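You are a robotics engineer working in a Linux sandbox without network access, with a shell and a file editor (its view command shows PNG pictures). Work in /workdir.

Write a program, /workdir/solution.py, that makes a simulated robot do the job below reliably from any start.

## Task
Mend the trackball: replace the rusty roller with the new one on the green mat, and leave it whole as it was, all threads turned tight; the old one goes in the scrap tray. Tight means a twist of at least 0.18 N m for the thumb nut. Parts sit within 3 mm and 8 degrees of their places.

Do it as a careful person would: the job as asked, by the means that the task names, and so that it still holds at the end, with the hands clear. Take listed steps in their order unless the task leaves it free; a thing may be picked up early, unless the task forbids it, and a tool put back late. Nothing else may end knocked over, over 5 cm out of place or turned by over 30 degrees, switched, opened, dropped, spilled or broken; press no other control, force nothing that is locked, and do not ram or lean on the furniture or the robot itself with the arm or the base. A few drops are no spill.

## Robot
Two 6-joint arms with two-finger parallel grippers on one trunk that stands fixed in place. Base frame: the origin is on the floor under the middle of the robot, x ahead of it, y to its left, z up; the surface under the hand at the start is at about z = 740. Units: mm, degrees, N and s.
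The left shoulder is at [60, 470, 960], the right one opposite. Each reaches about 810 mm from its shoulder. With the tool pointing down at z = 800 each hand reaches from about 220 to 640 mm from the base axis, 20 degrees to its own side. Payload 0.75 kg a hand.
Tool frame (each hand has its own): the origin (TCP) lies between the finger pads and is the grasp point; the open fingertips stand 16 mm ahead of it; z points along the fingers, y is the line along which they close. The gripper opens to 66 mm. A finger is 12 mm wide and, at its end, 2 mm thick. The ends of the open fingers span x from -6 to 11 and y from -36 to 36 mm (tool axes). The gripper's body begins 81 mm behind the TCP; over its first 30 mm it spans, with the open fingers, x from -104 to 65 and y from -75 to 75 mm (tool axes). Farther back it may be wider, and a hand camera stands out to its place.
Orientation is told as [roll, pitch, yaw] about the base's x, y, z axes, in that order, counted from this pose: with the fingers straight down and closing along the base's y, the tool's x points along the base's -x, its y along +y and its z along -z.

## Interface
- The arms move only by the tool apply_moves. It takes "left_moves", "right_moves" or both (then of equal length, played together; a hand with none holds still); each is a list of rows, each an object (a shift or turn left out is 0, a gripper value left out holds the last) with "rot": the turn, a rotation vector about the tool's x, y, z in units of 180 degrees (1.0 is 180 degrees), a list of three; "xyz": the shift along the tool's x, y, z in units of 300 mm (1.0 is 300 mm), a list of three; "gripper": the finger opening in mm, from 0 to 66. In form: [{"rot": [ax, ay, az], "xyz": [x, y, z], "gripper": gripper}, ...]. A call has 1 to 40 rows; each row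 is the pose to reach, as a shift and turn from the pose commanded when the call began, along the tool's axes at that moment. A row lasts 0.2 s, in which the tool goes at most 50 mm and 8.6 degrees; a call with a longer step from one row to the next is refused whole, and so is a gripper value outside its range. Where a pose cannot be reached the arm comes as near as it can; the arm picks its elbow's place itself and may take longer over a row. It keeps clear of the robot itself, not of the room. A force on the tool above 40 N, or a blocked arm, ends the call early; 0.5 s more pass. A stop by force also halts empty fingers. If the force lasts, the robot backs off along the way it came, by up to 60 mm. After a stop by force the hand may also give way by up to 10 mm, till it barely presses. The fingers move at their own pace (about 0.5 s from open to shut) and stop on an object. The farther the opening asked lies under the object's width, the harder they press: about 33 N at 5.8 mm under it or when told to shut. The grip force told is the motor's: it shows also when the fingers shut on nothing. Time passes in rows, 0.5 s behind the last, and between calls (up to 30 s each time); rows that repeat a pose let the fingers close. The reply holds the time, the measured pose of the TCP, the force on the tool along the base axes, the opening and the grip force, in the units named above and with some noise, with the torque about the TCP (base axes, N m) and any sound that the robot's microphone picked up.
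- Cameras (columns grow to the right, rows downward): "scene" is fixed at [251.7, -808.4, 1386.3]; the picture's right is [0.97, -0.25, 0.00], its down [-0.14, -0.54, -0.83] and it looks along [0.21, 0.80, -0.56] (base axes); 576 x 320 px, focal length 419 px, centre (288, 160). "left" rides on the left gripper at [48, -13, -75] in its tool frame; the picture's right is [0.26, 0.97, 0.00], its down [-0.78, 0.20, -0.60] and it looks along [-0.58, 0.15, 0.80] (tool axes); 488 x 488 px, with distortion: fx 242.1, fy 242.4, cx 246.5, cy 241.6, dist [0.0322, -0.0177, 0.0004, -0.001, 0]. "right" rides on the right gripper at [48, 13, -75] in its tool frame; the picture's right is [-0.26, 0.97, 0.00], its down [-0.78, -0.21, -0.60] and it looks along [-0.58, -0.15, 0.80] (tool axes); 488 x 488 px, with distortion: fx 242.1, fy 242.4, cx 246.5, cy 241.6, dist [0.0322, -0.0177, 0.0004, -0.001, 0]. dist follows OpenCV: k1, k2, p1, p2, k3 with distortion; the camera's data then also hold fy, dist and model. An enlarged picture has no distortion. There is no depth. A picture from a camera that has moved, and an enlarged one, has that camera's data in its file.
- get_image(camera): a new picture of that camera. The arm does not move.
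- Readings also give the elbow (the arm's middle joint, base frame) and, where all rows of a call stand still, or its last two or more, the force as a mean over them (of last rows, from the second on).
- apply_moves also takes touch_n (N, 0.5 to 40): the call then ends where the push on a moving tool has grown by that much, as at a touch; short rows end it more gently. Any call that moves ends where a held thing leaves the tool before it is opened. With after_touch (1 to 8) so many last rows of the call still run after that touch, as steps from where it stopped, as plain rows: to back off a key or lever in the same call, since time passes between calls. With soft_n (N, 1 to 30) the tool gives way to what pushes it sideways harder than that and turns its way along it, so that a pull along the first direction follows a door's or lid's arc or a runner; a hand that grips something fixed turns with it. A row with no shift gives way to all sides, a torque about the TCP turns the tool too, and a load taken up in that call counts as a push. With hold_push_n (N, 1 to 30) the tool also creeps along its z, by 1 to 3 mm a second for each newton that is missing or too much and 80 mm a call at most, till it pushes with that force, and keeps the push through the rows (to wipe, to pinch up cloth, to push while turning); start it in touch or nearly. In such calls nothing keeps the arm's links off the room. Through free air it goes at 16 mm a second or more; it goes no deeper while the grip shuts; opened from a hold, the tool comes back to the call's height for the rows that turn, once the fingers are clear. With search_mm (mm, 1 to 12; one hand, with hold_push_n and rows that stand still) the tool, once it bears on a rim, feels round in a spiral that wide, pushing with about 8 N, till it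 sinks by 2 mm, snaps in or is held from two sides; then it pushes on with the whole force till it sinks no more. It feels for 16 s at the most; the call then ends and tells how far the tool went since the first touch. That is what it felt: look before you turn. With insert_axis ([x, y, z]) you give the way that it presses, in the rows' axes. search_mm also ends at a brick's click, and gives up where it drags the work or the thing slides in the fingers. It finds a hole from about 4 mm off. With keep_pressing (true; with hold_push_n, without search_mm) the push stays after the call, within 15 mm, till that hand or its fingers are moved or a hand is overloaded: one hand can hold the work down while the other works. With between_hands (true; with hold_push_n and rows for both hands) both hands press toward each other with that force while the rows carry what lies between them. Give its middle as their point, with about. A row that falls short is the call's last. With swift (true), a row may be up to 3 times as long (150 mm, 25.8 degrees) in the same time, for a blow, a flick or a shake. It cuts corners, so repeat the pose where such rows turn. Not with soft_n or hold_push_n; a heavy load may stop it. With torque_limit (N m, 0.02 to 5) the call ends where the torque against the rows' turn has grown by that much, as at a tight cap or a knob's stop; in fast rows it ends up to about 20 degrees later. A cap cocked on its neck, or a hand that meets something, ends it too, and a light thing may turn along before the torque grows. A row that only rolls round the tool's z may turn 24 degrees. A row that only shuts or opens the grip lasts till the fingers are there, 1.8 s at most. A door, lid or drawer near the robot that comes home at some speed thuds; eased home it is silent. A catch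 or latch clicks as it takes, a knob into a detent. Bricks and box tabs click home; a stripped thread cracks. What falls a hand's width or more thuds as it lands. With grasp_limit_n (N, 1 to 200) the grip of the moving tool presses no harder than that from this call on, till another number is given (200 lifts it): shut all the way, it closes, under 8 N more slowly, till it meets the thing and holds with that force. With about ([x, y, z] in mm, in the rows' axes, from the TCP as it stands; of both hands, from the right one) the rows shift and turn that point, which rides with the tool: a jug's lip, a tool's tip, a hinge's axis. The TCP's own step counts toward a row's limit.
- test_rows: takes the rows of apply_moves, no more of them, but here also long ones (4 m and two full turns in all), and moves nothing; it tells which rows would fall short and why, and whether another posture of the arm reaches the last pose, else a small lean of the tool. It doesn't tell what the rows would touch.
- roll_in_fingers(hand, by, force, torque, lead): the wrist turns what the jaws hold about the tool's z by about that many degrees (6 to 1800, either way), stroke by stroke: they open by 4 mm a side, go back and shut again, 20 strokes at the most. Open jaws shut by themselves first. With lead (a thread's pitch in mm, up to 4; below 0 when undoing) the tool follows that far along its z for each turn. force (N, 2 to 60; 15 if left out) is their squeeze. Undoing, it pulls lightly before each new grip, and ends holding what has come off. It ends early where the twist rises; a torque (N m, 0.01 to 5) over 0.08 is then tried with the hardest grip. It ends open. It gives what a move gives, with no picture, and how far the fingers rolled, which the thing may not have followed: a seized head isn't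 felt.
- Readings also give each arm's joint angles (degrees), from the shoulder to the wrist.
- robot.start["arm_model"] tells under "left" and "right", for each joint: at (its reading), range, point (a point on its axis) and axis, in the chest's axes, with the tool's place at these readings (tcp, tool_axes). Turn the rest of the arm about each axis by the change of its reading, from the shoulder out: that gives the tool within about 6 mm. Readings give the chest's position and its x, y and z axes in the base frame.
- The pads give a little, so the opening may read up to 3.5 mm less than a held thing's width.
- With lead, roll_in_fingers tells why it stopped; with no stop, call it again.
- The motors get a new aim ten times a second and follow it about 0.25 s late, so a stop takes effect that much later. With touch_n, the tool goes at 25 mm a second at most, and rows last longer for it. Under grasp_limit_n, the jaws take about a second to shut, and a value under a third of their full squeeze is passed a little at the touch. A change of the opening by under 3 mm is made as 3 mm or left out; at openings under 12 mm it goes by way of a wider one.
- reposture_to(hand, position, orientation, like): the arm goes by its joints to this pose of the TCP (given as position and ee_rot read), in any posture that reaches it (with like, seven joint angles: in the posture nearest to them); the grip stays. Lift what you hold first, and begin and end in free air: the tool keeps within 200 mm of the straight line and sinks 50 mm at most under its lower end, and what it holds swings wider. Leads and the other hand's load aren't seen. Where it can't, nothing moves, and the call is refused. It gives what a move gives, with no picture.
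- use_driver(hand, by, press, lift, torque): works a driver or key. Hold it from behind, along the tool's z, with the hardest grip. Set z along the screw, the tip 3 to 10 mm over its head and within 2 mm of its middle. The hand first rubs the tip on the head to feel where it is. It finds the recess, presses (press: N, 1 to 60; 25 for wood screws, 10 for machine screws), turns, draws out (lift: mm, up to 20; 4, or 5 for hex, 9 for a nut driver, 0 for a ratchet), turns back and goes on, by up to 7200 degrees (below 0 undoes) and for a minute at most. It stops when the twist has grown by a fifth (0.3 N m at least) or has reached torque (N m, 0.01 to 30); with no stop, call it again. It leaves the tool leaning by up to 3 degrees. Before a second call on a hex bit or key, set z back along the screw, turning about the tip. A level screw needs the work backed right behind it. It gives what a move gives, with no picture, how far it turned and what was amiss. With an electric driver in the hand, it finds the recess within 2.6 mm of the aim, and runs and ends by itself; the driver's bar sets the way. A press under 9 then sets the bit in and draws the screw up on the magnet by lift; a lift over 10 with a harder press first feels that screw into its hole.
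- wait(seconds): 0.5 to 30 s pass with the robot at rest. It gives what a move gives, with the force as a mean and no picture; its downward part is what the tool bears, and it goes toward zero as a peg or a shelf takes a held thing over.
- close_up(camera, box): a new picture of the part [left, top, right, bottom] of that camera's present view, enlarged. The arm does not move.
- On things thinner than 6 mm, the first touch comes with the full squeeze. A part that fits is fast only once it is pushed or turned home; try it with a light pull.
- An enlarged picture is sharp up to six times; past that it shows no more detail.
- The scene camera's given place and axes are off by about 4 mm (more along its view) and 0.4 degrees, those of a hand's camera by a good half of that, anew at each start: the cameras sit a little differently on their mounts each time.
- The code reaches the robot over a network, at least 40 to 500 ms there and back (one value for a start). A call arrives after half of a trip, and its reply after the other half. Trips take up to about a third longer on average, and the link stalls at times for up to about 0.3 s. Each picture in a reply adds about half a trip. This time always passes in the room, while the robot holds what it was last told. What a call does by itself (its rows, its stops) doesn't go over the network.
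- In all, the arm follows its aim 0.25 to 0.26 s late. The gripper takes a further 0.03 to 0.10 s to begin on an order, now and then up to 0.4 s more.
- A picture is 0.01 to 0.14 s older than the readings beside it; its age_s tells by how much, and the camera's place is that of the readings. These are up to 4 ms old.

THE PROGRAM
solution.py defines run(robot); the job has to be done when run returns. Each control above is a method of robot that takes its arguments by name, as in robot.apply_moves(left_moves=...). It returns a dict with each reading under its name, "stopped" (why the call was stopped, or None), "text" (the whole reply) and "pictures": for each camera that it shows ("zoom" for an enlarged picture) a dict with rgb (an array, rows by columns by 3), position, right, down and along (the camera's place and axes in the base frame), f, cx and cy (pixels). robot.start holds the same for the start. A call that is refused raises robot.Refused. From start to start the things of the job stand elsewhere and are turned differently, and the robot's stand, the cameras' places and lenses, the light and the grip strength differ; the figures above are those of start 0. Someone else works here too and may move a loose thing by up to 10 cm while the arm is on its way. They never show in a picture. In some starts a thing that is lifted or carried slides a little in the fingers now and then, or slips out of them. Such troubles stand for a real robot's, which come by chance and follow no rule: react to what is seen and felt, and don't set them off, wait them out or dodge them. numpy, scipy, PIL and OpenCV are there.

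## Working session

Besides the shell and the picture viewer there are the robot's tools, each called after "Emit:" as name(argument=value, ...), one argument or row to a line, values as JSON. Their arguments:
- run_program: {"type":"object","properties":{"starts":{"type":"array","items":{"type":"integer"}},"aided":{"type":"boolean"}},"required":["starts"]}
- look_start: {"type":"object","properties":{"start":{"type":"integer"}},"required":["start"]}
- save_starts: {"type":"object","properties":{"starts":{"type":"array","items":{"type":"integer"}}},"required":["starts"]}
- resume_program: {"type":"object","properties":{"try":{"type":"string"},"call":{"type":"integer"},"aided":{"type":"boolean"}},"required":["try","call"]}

Start 0 reads:
time: 0.0
left_position: [355.5, 221.4, 1047.8]
left_ee_rot: [0.4, 0.5, -0.1]
left_wrist_force: [-0.9, 1.0, -0.3]
left_moment: [-0.03, -0.04, -0.01]
left_width: 65.9
left_grasp_force: 0.1
left_joint angles: [40.1, 5.6, 0.0, 85.4, 0.0, 89.7, 39.9]
left_elbow: [127.8, 413.1, 1252.9]
right_position: [278.0, -82.5, 1053.5]
right_ee_rot: [-0.6, 0.3, 0.1]
right_wrist_force: [-0.9, -0.5, 0.2]
right_moment: [0.02, -0.02, -0.01]
right_width: 65.9
right_grasp_force: 0.0
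right_joint angles: [60.7, 17.7, 0.0, 67.4, 0.0, 95.6, 60.5]
right_elbow: [132.0, -341.0, 1228.1]
chest position: [0.1, -0.0, 960.0]
chest axes: [[1.0, 0.0, 0.0], [0.0, 1.0, 0.0], [0.0, 0.0, 1.0]]
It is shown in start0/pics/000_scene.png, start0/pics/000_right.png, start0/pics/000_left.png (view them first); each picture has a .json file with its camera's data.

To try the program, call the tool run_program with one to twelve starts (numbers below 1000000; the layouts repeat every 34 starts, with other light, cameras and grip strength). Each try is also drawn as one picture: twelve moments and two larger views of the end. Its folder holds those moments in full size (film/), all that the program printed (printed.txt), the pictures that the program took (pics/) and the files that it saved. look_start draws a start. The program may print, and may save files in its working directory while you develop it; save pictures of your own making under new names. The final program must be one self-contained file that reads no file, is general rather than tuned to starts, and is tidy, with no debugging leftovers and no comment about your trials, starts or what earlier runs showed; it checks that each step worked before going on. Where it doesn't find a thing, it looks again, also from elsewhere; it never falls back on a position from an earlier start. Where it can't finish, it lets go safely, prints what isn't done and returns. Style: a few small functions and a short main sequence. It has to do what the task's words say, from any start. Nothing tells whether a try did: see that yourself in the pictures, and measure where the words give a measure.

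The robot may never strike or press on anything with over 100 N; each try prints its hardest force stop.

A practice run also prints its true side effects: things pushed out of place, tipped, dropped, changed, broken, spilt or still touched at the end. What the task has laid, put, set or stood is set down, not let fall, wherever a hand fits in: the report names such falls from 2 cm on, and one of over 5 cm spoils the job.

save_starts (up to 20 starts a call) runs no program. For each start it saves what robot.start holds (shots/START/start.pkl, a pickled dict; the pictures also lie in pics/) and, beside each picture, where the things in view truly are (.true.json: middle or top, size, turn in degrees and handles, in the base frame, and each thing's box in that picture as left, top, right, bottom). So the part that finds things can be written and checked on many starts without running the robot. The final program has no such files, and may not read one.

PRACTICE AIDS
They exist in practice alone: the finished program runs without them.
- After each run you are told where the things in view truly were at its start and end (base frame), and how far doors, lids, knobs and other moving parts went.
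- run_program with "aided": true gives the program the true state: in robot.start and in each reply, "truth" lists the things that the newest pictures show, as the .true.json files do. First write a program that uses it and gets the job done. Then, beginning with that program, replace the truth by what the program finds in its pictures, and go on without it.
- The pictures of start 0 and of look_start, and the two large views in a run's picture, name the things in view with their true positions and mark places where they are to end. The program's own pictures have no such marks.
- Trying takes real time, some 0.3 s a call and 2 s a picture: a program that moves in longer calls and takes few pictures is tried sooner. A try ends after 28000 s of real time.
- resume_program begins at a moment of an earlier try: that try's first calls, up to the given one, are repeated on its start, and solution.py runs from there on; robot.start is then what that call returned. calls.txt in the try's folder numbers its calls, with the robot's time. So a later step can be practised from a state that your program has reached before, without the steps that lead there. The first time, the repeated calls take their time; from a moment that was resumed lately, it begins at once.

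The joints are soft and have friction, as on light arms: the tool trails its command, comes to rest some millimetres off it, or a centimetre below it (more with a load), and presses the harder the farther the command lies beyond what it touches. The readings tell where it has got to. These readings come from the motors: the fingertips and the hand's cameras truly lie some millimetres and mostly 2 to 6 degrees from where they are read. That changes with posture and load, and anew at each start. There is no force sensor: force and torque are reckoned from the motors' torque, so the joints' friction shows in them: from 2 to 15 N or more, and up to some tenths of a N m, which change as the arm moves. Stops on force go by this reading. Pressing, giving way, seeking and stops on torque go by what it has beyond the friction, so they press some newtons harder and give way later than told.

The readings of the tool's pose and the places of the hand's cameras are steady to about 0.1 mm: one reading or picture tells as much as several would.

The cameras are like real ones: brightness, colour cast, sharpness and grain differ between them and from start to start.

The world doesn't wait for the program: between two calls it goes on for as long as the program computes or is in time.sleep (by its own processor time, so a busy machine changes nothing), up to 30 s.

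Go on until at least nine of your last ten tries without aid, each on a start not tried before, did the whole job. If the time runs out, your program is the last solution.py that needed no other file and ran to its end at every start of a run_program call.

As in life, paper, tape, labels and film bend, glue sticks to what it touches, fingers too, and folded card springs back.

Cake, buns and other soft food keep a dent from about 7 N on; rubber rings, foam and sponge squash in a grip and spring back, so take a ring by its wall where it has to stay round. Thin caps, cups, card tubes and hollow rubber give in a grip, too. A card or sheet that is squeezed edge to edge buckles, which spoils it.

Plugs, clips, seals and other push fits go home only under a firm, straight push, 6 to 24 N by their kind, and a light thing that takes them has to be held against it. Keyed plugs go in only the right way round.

```bash
cd /workdir && ls -laR . | head -50 && for f in start0/pics/*.json; do echo $f; cat $f; echo; done; nproc; free -g; python3 -V
```

```text
.:
total 16
drwxr-xr-x  4 agent agent 4096 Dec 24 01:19 .
drwxr-xr-x 22 root  root  4096 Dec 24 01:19 ..
drwxr-xr-x  2 agent agent 4096 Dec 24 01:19 pics
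drwxr-xr-x  3 agent agent 4096 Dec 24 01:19 start0

./pics:
total 8
drwxr-xr-x 2 agent agent 4096 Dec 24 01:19 .
drwxr-xr-x 4 agent agent 4096 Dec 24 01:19 ..

./start0:
total 12
drwxr-xr-x 3 agent agent 4096 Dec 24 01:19 .
drwxr-xr-x 4 agent agent 4096 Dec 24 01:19 ..
drwxr-xr-x 2 agent agent 4096 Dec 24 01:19 pics

./start0/pics:
total 968
drwxr-xr-x 2 agent agent   4096 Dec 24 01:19 .
drwxr-xr-x 3 agent agent   4096 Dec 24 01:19 ..
-rw-r--r-- 1 agent agent    273 Jan  1  1970 000_left.json
-rw-r--r-- 1 agent agent 323997 Jan  1  1970 000_left.png
-rw-r--r-- 1 agent agent    275 Jan  1  1970 000_right.json
-rw-r--r-- 1 agent agent 346708 Jan  1  1970 000_right.png
-rw-r--r-- 1 agent agent    196 Jan  1  1970 000_scene.json
-rw-r--r-- 1 agent agent 291870 Jan  1  1970 000_scene.png
start0/pics/000_left.json
{"position": [309.8, 208.4, 1123.1], "right": [-0.2532, 0.9674, 0.0091], "down": [0.782, 0.1991, 0.5907], "along": [0.5696, 0.1567, -0.8068], "f": 242.1, "cx": 246.5, "cy": 241.6, "fy": 242.4, "dist": [0.0322, -0.0177, 0.0004, -0.001, 0], "model": "radial", "age_s": 0.081}
start0/pics/000_right.json
{"position": [230.9, -70.7, 1129.0], "right": [0.2547, 0.9669, -0.0125], "down": [0.7795, -0.1976, 0.5945], "along": [0.5724, -0.1612, -0.804], "f": 242.1, "cx": 246.5, "cy": 241.6, "fy": 242.4, "dist": [0.0322, -0.0177, 0.0004, -0.001, 0], "model": "radial", "age_s": 0.082}
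start0/pics/000_scene.json
{"position": [251.7, -808.4, 1386.3], "right": [0.9671, -0.2545, 0.0], "down": [-0.1415, -0.5377, -0.8312], "along": [0.2115, 0.8038, -0.556], "f": 419.4, "cx": 288.0, "cy": 160.0, "age_s": 0.088}
2
               total        used        free      shared  buff/cache   available
Mem:               3           0           3           0           0           3
Swap:              0           0           0
Python 3.13.15
```

View /workdir/start0/pics/000_scene.png

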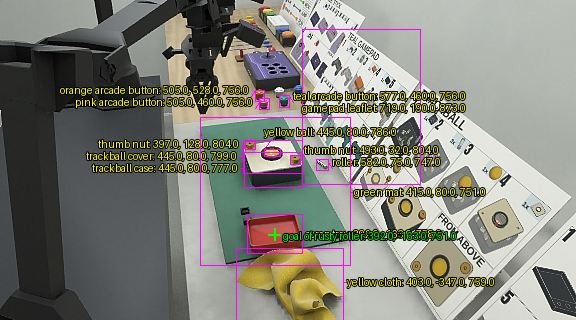

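View /workdir/start0/pics/000_right.png

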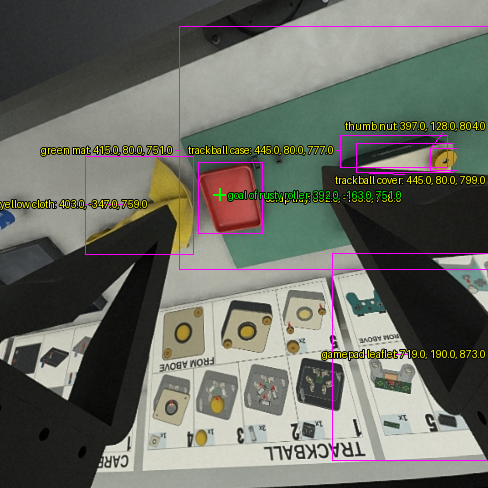

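View /workdir/start0/pics/000_left.png

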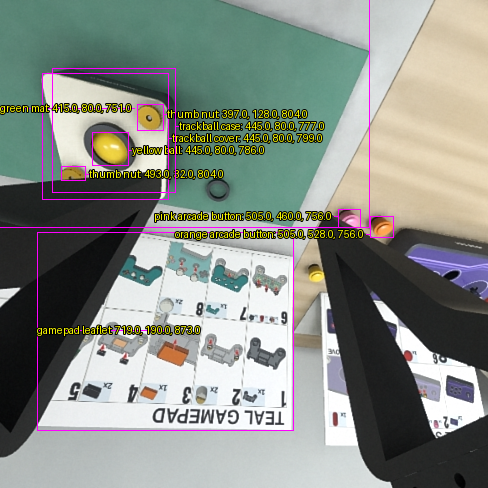

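Emit:
save_starts(
  starts=[0,1,2,3,4,5,6,7,8,9,10,11,12,13,14,15,16,17,18,19],
)

```text
shots/0: start.pkl, pics/000_scene.true.json, pics/000_right.true.json, pics/000_left.true.json
shots/1: start.pkl, pics/000_scene.true.json, pics/000_right.true.json, pics/000_left.true.json
shots/2: start.pkl, pics/000_scene.true.json, pics/000_right.true.json, pics/000_left.true.json
shots/3: start.pkl, pics/000_scene.true.json, pics/000_right.true.json, pics/000_left.true.json
shots/4: start.pkl, pics/000_scene.true.json, pics/000_right.true.json, pics/000_left.true.json
shots/5: start.pkl, pics/000_scene.true.json, pics/000_right.true.json, pics/000_left.true.json
shots/6: start.pkl, pics/000_scene.true.json, pics/000_right.true.json, pics/000_left.true.json
shots/7: start.pkl, pics/000_scene.true.json, pics/000_right.true.json, pics/000_left.true.json
shots/8: start.pkl, pics/000_scene.true.json, pics/000_right.true.json, pics/000_left.true.json
shots/9: start.pkl, pics/000_scene.true.json, pics/000_right.true.json, pics/000_left.true.json
shots/10: start.pkl, pics/000_scene.true.json, pics/000_right.true.json, pics/000_left.true.json
shots/11: start.pkl, pics/000_scene.true.json, pics/000_right.true.json, pics/000_left.true.json
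shots/12: start.pkl, pics/000_scene.true.json, pics/000_right.true.json, pics/000_left.true.json
shots/13: start.pkl, pics/000_scene.true.json, pics/000_right.true.json, pics/000_left.true.json
shots/14: start.pkl, pics/000_scene.true.json, pics/000_right.true.json, pics/000_left.true.json
shots/15: start.pkl, pics/000_scene.true.json, pics/000_right.true.json, pics/000_left.true.json
shots/16: start.pkl, pics/000_scene.true.json, pics/000_right.true.json, pics/000_left.true.json
shots/17: start.pkl, pics/000_scene.true.json, pics/000_right.true.json, pics/000_left.true.json
shots/18: start.pkl, pics/000_scene.true.json, pics/000_right.true.json, pics/000_left.true.json
shots/19: start.pkl, pics/000_scene.true.json, pics/000_right.true.json, pics/000_left.true.json
```

Emit:
save_starts(
  starts=[20,21,22,23,24,25,26,27,28,29,30,31,32,33],
)

```text
shots/20: start.pkl, pics/000_scene.true.json, pics/000_right.true.json, pics/000_left.true.json
shots/21: start.pkl, pics/000_scene.true.json, pics/000_right.true.json, pics/000_left.true.json
shots/22: start.pkl, pics/000_scene.true.json, pics/000_right.true.json, pics/000_left.true.json
shots/23: start.pkl, pics/000_scene.true.json, pics/000_right.true.json, pics/000_left.true.json
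shots/24: start.pkl, pics/000_scene.true.json, pics/000_right.true.json, pics/000_left.true.json
shots/25: start.pkl, pics/000_scene.true.json, pics/000_right.true.json, pics/000_left.true.json
shots/26: start.pkl, pics/000_scene.true.json, pics/000_right.true.json, pics/000_left.true.json
shots/27: start.pkl, pics/000_scene.true.json, pics/000_right.true.json, pics/000_left.true.json
shots/28: start.pkl, pics/000_scene.true.json, pics/000_right.true.json, pics/000_left.true.json
shots/29: start.pkl, pics/000_scene.true.json, pics/000_right.true.json, pics/000_left.true.json
shots/30: start.pkl, pics/000_scene.true.json, pics/000_right.true.json, pics/000_left.true.json
shots/31: start.pkl, pics/000_scene.true.json, pics/000_right.true.json, pics/000_left.true.json
shots/32: start.pkl, pics/000_scene.true.json, pics/000_right.true.json, pics/000_left.true.json
shots/33: start.pkl, pics/000_scene.true.json, pics/000_right.true.json, pics/000_left.true.json
```

Emit:
look_start(
  start=1,
)

```text
time: 0.0
left_position: [344.9, 80.2, 999.4]
left_ee_rot: [0.7, 0.5, -0.1]
left_wrist_force: [-0.6, 0.8, 0.0]
left_moment: [-0.02, 0.03, 0.04]
left_width: 66.1
left_grasp_force: 0.1
left_joint angles: [53.8, 26.2, 0.0, 64.5, 0.0, 90.2, 53.7]
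left_elbow: [170.2, 320.1, 1202.8]
right_position: [367.9, -198.7, 1003.9]
right_ee_rot: [-0.4, 0.4, 0.1]
right_wrist_force: [0.5, 1.3, 1.3]
right_moment: [0.01, -0.02, 0.02]
right_width: 66.1
right_grasp_force: 0.1
right_joint angles: [41.4, 10.9, 0.0, 86.8, 0.0, 83.0, 41.3]
right_elbow: [145.9, -394.0, 1243.0]
chest position: [-0.0, 0.1, 960.0]
chest axes: [[1.0, 0.0, 0.0], [0.0, 1.0, 0.0], [0.0, 0.0, 1.0]]
pictures: runs/003_start1/pics/000_scene.png, runs/003_start1/pics/000_right.png, runs/003_start1/pics/000_left.png
```

```bash
cd /workdir && ls shots/0 shots/0/pics; python3 -c "
import json,pickle
for c in ['scene','left','right']:
    d=json.load(open(f'shots/0/pics/000_{c}.true.json'))
    print(c, type(d))
    if isinstance(d,dict):
        for k,v in d.items():
            if isinstance(v,list):
                for e in v: print('   ',e)
            else: print(k,v)
    else:
        for e in d: print('  ',e)
s=pickle.load(open('shots/0/start.pkl','rb'))
for k,v in s.items():
    if k=='pictures':
        for c,p in v.items():
            print(c,{a:(b if a!='rgb' else b.shape) for a,b in p.items()})
    else: print(k,':',v)
"
```

```text
shots/0:
pics
start.pkl

shots/0/pics:
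000_left.json
000_left.png
000_left.true.json
000_right.json
000_right.png
000_right.true.json
000_scene.json
000_scene.png
000_scene.true.json
scene <class 'dict'>
time_s 0.0
    {'name': 'roller', 'centre': [582.0, 75.0, 747.0], 'size': [38.0, 13.0, 13.0], 'yaw': 110.0, 'tilt': 61, 'foot_top_z': [738.0, 755.0], 'box': [316, 159, 328, 170]}
    {'name': 'yellow ball', 'centre': [445.0, 80.0, 786.0], 'size': [51.0, 51.0, 51.0], 'yaw': -90.0, 'tilt': 0, 'foot_top_z': [760.0, 811.0], 'box': [264, 149, 280, 156]}
    {'name': 'trackball cover', 'centre': [445.0, 80.0, 799.0], 'size': [130.0, 130.0, 13.0], 'yaw': -90.0, 'tilt': 0, 'foot_top_z': [793.0, 806.0], 'box': [243, 140, 302, 173]}
    {'name': 'thumb nut', 'centre': [397.0, 128.0, 804.0], 'size': [26.0, 26.0, 14.0], 'yaw': -90.0, 'tilt': 0, 'foot_top_z': [797.0, 811.0], 'box': [245, 141, 255, 149]}
    {'name': 'thumb nut', 'centre': [493.0, 32.0, 804.0], 'size': [26.0, 26.0, 14.0], 'yaw': -90.0, 'tilt': 0, 'foot_top_z': [797.0, 811.0], 'box': [290, 155, 300, 164]}
    {'name': 'scrap tray', 'top': [392.0, -163.0, 751.0], 'size': [104.0, 79.0], 'yaw': 175.0}
    {'name': 'trackball case', 'centre': [445.0, 80.0, 777.0], 'size': [130.0, 130.0, 61.0], 'yaw': -90.0, 'tilt': 0, 'foot_top_z': [747.0, 808.0], 'box': [244, 152, 302, 187]}
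    {'name': 'scrap tray', 'centre': [392.0, -163.0, 758.0], 'size': [110.0, 85.0, 22.0], 'yaw': 175.0, 'tilt': 0, 'foot_top_z': [747.0, 769.0], 'box': [247, 214, 302, 253]}
    {'name': 'green mat', 'centre': [415.0, 80.0, 751.0], 'size': [580.0, 270.0, 22.0], 'yaw': -90.0, 'tilt': 0, 'foot_top_z': [740.0, 762.0], 'box': [200, 117, 350, 265]}
    {'name': 'pink arcade button', 'centre': [505.0, 460.0, 756.0], 'size': [34.0, 34.0, 33.0], 'yaw': 90.0, 'tilt': 0, 'foot_top_z': [740.0, 773.0], 'box': [259, 98, 269, 109]}
    {'name': 'yellow cloth', 'centre': [403.0, -347.0, 759.0], 'corners': [[294.0, -259.0, 742.0], [434.0, -467.0, 756.0], [481.0, -343.0, 742.0], [383.0, -229.0, 775.0]], 'top_z': 798.0, 'own_corners': [[445.0, -449.0, 741.0], [428.0, -341.0, 741.0], [294.0, -259.0, 742.0], [481.0, -343.0, 742.0]], 'lies_open': 0.25, 'box': [236, 248, 343, 320]}
    {'name': 'gamepad leaflet', 'centre': [719.0, 190.0, 873.0], 'size': [420.0, 193.0, 265.0], 'yaw': -90.0, 'tilt': 0, 'foot_top_z': [740.0, 1005.0], 'box': [302, 29, 420, 184]}
    {'name': 'teal arcade button', 'centre': [577.0, 460.0, 756.0], 'size': [34.0, 34.0, 33.0], 'yaw': 90.0, 'tilt': 0, 'foot_top_z': [740.0, 773.0], 'box': [279, 95, 289, 107]}
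    {'name': 'orange arcade button', 'centre': [505.0, 528.0, 756.0], 'size': [34.0, 34.0, 33.0], 'yaw': 90.0, 'tilt': 0, 'foot_top_z': [740.0, 773.0], 'box': [255, 90, 264, 101]}
left <class 'dict'>
time_s 0.0
    {'name': 'roller', 'centre': [582.0, 75.0, 747.0], 'size': [38.0, 13.0, 13.0], 'yaw': 110.0, 'tilt': 61, 'foot_top_z': [738.0, 755.0]}
    {'name': 'yellow ball', 'centre': [445.0, 80.0, 786.0], 'size': [51.0, 51.0, 51.0], 'yaw': -90.0, 'tilt': 0, 'foot_top_z': [760.0, 811.0], 'box': [92, 132, 128, 165]}
    {'name': 'trackball cover', 'centre': [445.0, 80.0, 799.0], 'size': [130.0, 130.0, 13.0], 'yaw': -90.0, 'tilt': 0, 'foot_top_z': [793.0, 806.0], 'box': [42, 73, 168, 199]}
    {'name': 'thumb nut', 'centre': [397.0, 128.0, 804.0], 'size': [26.0, 26.0, 14.0], 'yaw': -90.0, 'tilt': 0, 'foot_top_z': [797.0, 811.0], 'box': [137, 104, 163, 130]}
    {'name': 'thumb nut', 'centre': [493.0, 32.0, 804.0], 'size': [26.0, 26.0, 14.0], 'yaw': -90.0, 'tilt': 0, 'foot_top_z': [797.0, 811.0], 'box': [61, 166, 85, 180]}
    {'name': 'scrap tray', 'top': [392.0, -163.0, 751.0], 'size': [104.0, 79.0], 'yaw': 175.0}
    {'name': 'trackball case', 'centre': [445.0, 80.0, 777.0], 'size': [130.0, 130.0, 61.0], 'yaw': -90.0, 'tilt': 0, 'foot_top_z': [747.0, 808.0], 'box': [52, 68, 175, 192]}
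    {'name': 'scrap tray', 'centre': [392.0, -163.0, 758.0], 'size': [110.0, 85.0, 22.0], 'yaw': 175.0, 'tilt': 0, 'foot_top_z': [747.0, 769.0]}
    {'name': 'green mat', 'centre': [415.0, 80.0, 751.0], 'size': [580.0, 270.0, 22.0], 'yaw': -90.0, 'tilt': 0, 'foot_top_z': [740.0, 762.0], 'box': [-10, -13, 369, 227]}
    {'name': 'pink arcade button', 'centre': [505.0, 460.0, 756.0], 'size': [34.0, 34.0, 33.0], 'yaw': 90.0, 'tilt': 0, 'foot_top_z': [740.0, 773.0], 'box': [338, 209, 360, 227]}
    {'name': 'yellow cloth', 'centre': [403.0, -347.0, 759.0], 'corners': [[294.0, -259.0, 742.0], [434.0, -467.0, 756.0], [481.0, -343.0, 742.0], [383.0, -229.0, 775.0]], 'top_z': 798.0, 'own_corners': [[445.0, -449.0, 741.0], [428.0, -341.0, 741.0], [294.0, -259.0, 742.0], [481.0, -343.0, 742.0]], 'lies_open': 0.25}
    {'name': 'gamepad leaflet', 'centre': [719.0, 190.0, 873.0], 'size': [420.0, 193.0, 265.0], 'yaw': -90.0, 'tilt': 0, 'foot_top_z': [740.0, 1005.0], 'box': [37, 232, 293, 430]}
    {'name': 'teal arcade button', 'centre': [577.0, 460.0, 756.0], 'size': [34.0, 34.0, 33.0], 'yaw': 90.0, 'tilt': 0, 'foot_top_z': [740.0, 773.0]}
    {'name': 'orange arcade button', 'centre': [505.0, 528.0, 756.0], 'size': [34.0, 34.0, 33.0], 'yaw': 90.0, 'tilt': 0, 'foot_top_z': [740.0, 773.0], 'box': [370, 216, 393, 237]}
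right <class 'dict'>
time_s 0.0
    {'name': 'roller', 'centre': [582.0, 75.0, 747.0], 'size': [38.0, 13.0, 13.0], 'yaw': 110.0, 'tilt': 61, 'foot_top_z': [738.0, 755.0]}
    {'name': 'yellow ball', 'centre': [445.0, 80.0, 786.0], 'size': [51.0, 51.0, 51.0], 'yaw': -90.0, 'tilt': 0, 'foot_top_z': [760.0, 811.0]}
    {'name': 'trackball cover', 'centre': [445.0, 80.0, 799.0], 'size': [130.0, 130.0, 13.0], 'yaw': -90.0, 'tilt': 0, 'foot_top_z': [793.0, 806.0], 'box': [356, 143, 453, 172]}
    {'name': 'thumb nut', 'centre': [397.0, 128.0, 804.0], 'size': [26.0, 26.0, 14.0], 'yaw': -90.0, 'tilt': 0, 'foot_top_z': [797.0, 811.0], 'box': [430, 148, 457, 170]}
    {'name': 'thumb nut', 'centre': [493.0, 32.0, 804.0], 'size': [26.0, 26.0, 14.0], 'yaw': -90.0, 'tilt': 0, 'foot_top_z': [797.0, 811.0]}
    {'name': 'scrap tray', 'top': [392.0, -163.0, 751.0], 'size': [104.0, 79.0], 'yaw': 175.0}
    {'name': 'trackball case', 'centre': [445.0, 80.0, 777.0], 'size': [130.0, 130.0, 61.0], 'yaw': -90.0, 'tilt': 0, 'foot_top_z': [747.0, 808.0], 'box': [340, 135, 447, 167]}
    {'name': 'scrap tray', 'centre': [392.0, -163.0, 758.0], 'size': [110.0, 85.0, 22.0], 'yaw': 175.0, 'tilt': 0, 'foot_top_z': [747.0, 769.0], 'box': [198, 162, 262, 233]}
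    {'name': 'green mat', 'centre': [415.0, 80.0, 751.0], 'size': [580.0, 270.0, 22.0], 'yaw': -90.0, 'tilt': 0, 'foot_top_z': [740.0, 762.0], 'box': [179, 26, 501, 269]}
    {'name': 'pink arcade button', 'centre': [505.0, 460.0, 756.0], 'size': [34.0, 34.0, 33.0], 'yaw': 90.0, 'tilt': 0, 'foot_top_z': [740.0, 773.0]}
    {'name': 'yellow cloth', 'centre': [403.0, -347.0, 759.0], 'corners': [[294.0, -259.0, 742.0], [434.0, -467.0, 756.0], [481.0, -343.0, 742.0], [383.0, -229.0, 775.0]], 'top_z': 798.0, 'own_corners': [[445.0, -449.0, 741.0], [428.0, -341.0, 741.0], [294.0, -259.0, 742.0], [481.0, -343.0, 742.0]], 'lies_open': 0.25, 'box': [85, 156, 193, 254]}
    {'name': 'gamepad leaflet', 'centre': [719.0, 190.0, 873.0], 'size': [420.0, 193.0, 265.0], 'yaw': -90.0, 'tilt': 0, 'foot_top_z': [740.0, 1005.0], 'box': [332, 253, 501, 460]}
    {'name': 'teal arcade button', 'centre': [577.0, 460.0, 756.0], 'size': [34.0, 34.0, 33.0], 'yaw': 90.0, 'tilt': 0, 'foot_top_z': [740.0, 773.0]}
    {'name': 'orange arcade button', 'centre': [505.0, 528.0, 756.0], 'size': [34.0, 34.0, 33.0], 'yaw': 90.0, 'tilt': 0, 'foot_top_z': [740.0, 773.0]}
stopped : None
text : time: 0.0
left_position: [355.5, 221.4, 1047.8]
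left_ee_rot: [0.4, 0.5, -0.1]
left_wrist_force: [-0.9, 1.0, -0.3]
left_moment: [-0.03, -0.04, -0.01]
left_width: 65.9
left_grasp_force: 0.1
left_joint angles: [40.1, 5.6, 0.0, 85.4, 0.0, 89.7, 39.9]
left_elbow: [127.8, 413.1, 1252.9]
right_position: [278.0, -82.5, 1053.5]
right_ee_rot: [-0.6, 0.3, 0.1]
right_wrist_force: [-0.9, -0.5, 0.2]
right_moment: [0.02, -0.02, -0.01]
right_width: 65.9
right_grasp_force: 0.0
right_joint angles: [60.7, 17.7, 0.0, 67.4, 0.0, 95.6, 60.5]
right_elbow: [132.0, -341.0, 1228.1]
chest position: [0.1, -0.0, 960.0]
chest axes: [[1.0, 0.0, 0.0], [0.0, 1.0, 0.0], [0.0, 0.0, 1.0]]
time : 0.0
left_position : [355.5, 221.4, 1047.8]
left_ee_rot : [0.4, 0.5, -0.1]
left_wrist_force : [-0.9, 1.0, -0.3]
left_moment : [-0.03, -0.04, -0.01]
left_width : 65.9
left_grasp_force : 0.1
left_joint angles : [40.1, 5.6, 0.0, 85.4, 0.0, 89.7, 39.9]
left_elbow : [127.8, 413.1, 1252.9]
right_position : [278.0, -82.5, 1053.5]
right_ee_rot : [-0.6, 0.3, 0.1]
right_wrist_force : [-0.9, -0.5, 0.2]
right_moment : [0.02, -0.02, -0.01]
right_width : 65.9
right_grasp_force : 0.0
right_joint angles : [60.7, 17.7, 0.0, 67.4, 0.0, 95.6, 60.5]
right_elbow : [132.0, -341.0, 1228.1]
chest position : [0.1, -0.0, 960.0]
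chest axes : [[1.0, 0.0, 0.0], [0.0, 1.0, 0.0], [0.0, 0.0, 1.0]]
scene {'position': array([ 251.7, -808.4, 1386.3]), 'right': array([ 0.9671, -0.2545,  0.    ]), 'down': array([-0.1415, -0.5377, -0.8312]), 'along': array([ 0.2115,  0.8038, -0.556 ]), 'f': 419.4, 'cx': 288.0, 'cy': 160.0, 'age_s': 0.088, 'rgb': (320, 576, 3)}
right {'position': array([ 230.9,  -70.7, 1129. ]), 'right': array([ 0.2547,  0.9669, -0.0125]), 'down': array([ 0.7795, -0.1976,  0.5945]), 'along': array([ 0.5724, -0.1612, -0.804 ]), 'f': 242.1, 'cx': 246.5, 'cy': 241.6, 'fy': 242.4, 'dist': array([ 0.0322, -0.0177,  0.0004, -0.001 ,  0.    ]), 'model': 'radial', 'age_s': 0.082, 'rgb': (488, 488, 3)}
left {'position': array([ 309.8,  208.4, 1123.1]), 'right': array([-0.2532,  0.9674,  0.0091]), 'down': array([0.782 , 0.1991, 0.5907]), 'along': array([ 0.5696,  0.1567, -0.8068]), 'f': 242.1, 'cx': 246.5, 'cy': 241.6, 'fy': 242.4, 'dist': array([ 0.0322, -0.0177,  0.0004, -0.001 ,  0.    ]), 'model': 'radial', 'age_s': 0.081, 'rgb': (488, 488, 3)}
arm_model : {'left': {'at': [40.09, 5.61, 0.0, 85.38, 0.02, 89.68, 39.91], 'range': [[-175.0, 175.0], [-104.0, 70.0], [0.0, 0.0], [2.0, 178.0], [-175.0, 175.0], [-105.0, 126.0], [-175.0, 175.0]], 'point': [[60.0, 470.0, -48.0], [60.0, 470.0, 0.0], [60.0, 470.0, 0.0], [127.8, 412.9, 292.7], [280.8, 284.1, 289.2], [357.3, 219.8, 287.5], [356.3, 220.5, 182.8]], 'axis': [[0.0, 0.0, -1.0], [0.644, 0.765, 0.0], [0.0, 0.0, 0.0], [0.644, 0.765, 0.0], [-0.7649, 0.6439, 0.0174], [0.644, 0.765, -0.0004], [0.0093, -0.0073, 0.9999]], 'slides': [False, False, False, False, False, False, False], 'tcp': [355.5, 221.2, 87.8], 'tool_axes': [[-1.0, 0.0024, 0.0085], [0.0025, 1.0, 0.0073], [-0.0085, 0.0073, -0.9999]]}, 'right': {'at': [60.67, 17.68, 0.0, 67.44, -0.05, 95.59, 60.53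], 'range': [[-175.0, 175.0], [-104.0, 70.0], [0.0, 0.0], [2.0, 178.0], [-175.0, 175.0], [-105.0, 126.0], [-175.0, 175.0]], 'point': [[60.0, -470.0, -48.1], [60.0, -470.0, 0.0], [60.0, -470.0, 0.0], [132.4, -341.1, 267.7], [230.1, -167.4, 284.7], [278.9, -80.5, 293.2], [278.3, -81.7, 188.5]], 'axis': [[0.0, 0.0, 1.0], [-0.8718, 0.4899, 0.0], [0.0, 0.0, 0.0], [-0.8718, 0.4899, 0.0], [0.4881, 0.8686, 0.085], [-0.8717, 0.49, -0.0008], [-0.0053, -0.0112, -0.9999]], 'slides': [False, False, False, False, False, False, False], 'tcp': [277.9, -82.7, 93.5], 'tool_axes': [[-1.0, -0.0016, 0.0046], [-0.0016, 0.9999, -0.0112], [-0.0045, -0.0112, -0.9999]]}}
```

View /workdir/runs/003_start1/pics/000_scene.png

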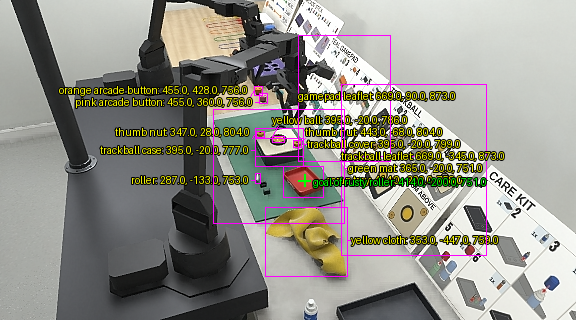

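```bash
cd /workdir && pip list 2>/dev/null; which gcc g++ cc clang
```

```text
which: no gcc in (/usr/local/sbin:/usr/local/bin:/usr/sbin:/usr/bin:/sbin:/bin)
which: no g++ in (/usr/local/sbin:/usr/local/bin:/usr/sbin:/usr/bin:/sbin:/bin)
which: no cc in (/usr/local/sbin:/usr/local/bin:/usr/sbin:/usr/bin:/sbin:/bin)
which: no clang in (/usr/local/sbin:/usr/local/bin:/usr/sbin:/usr/bin:/sbin:/bin)
```

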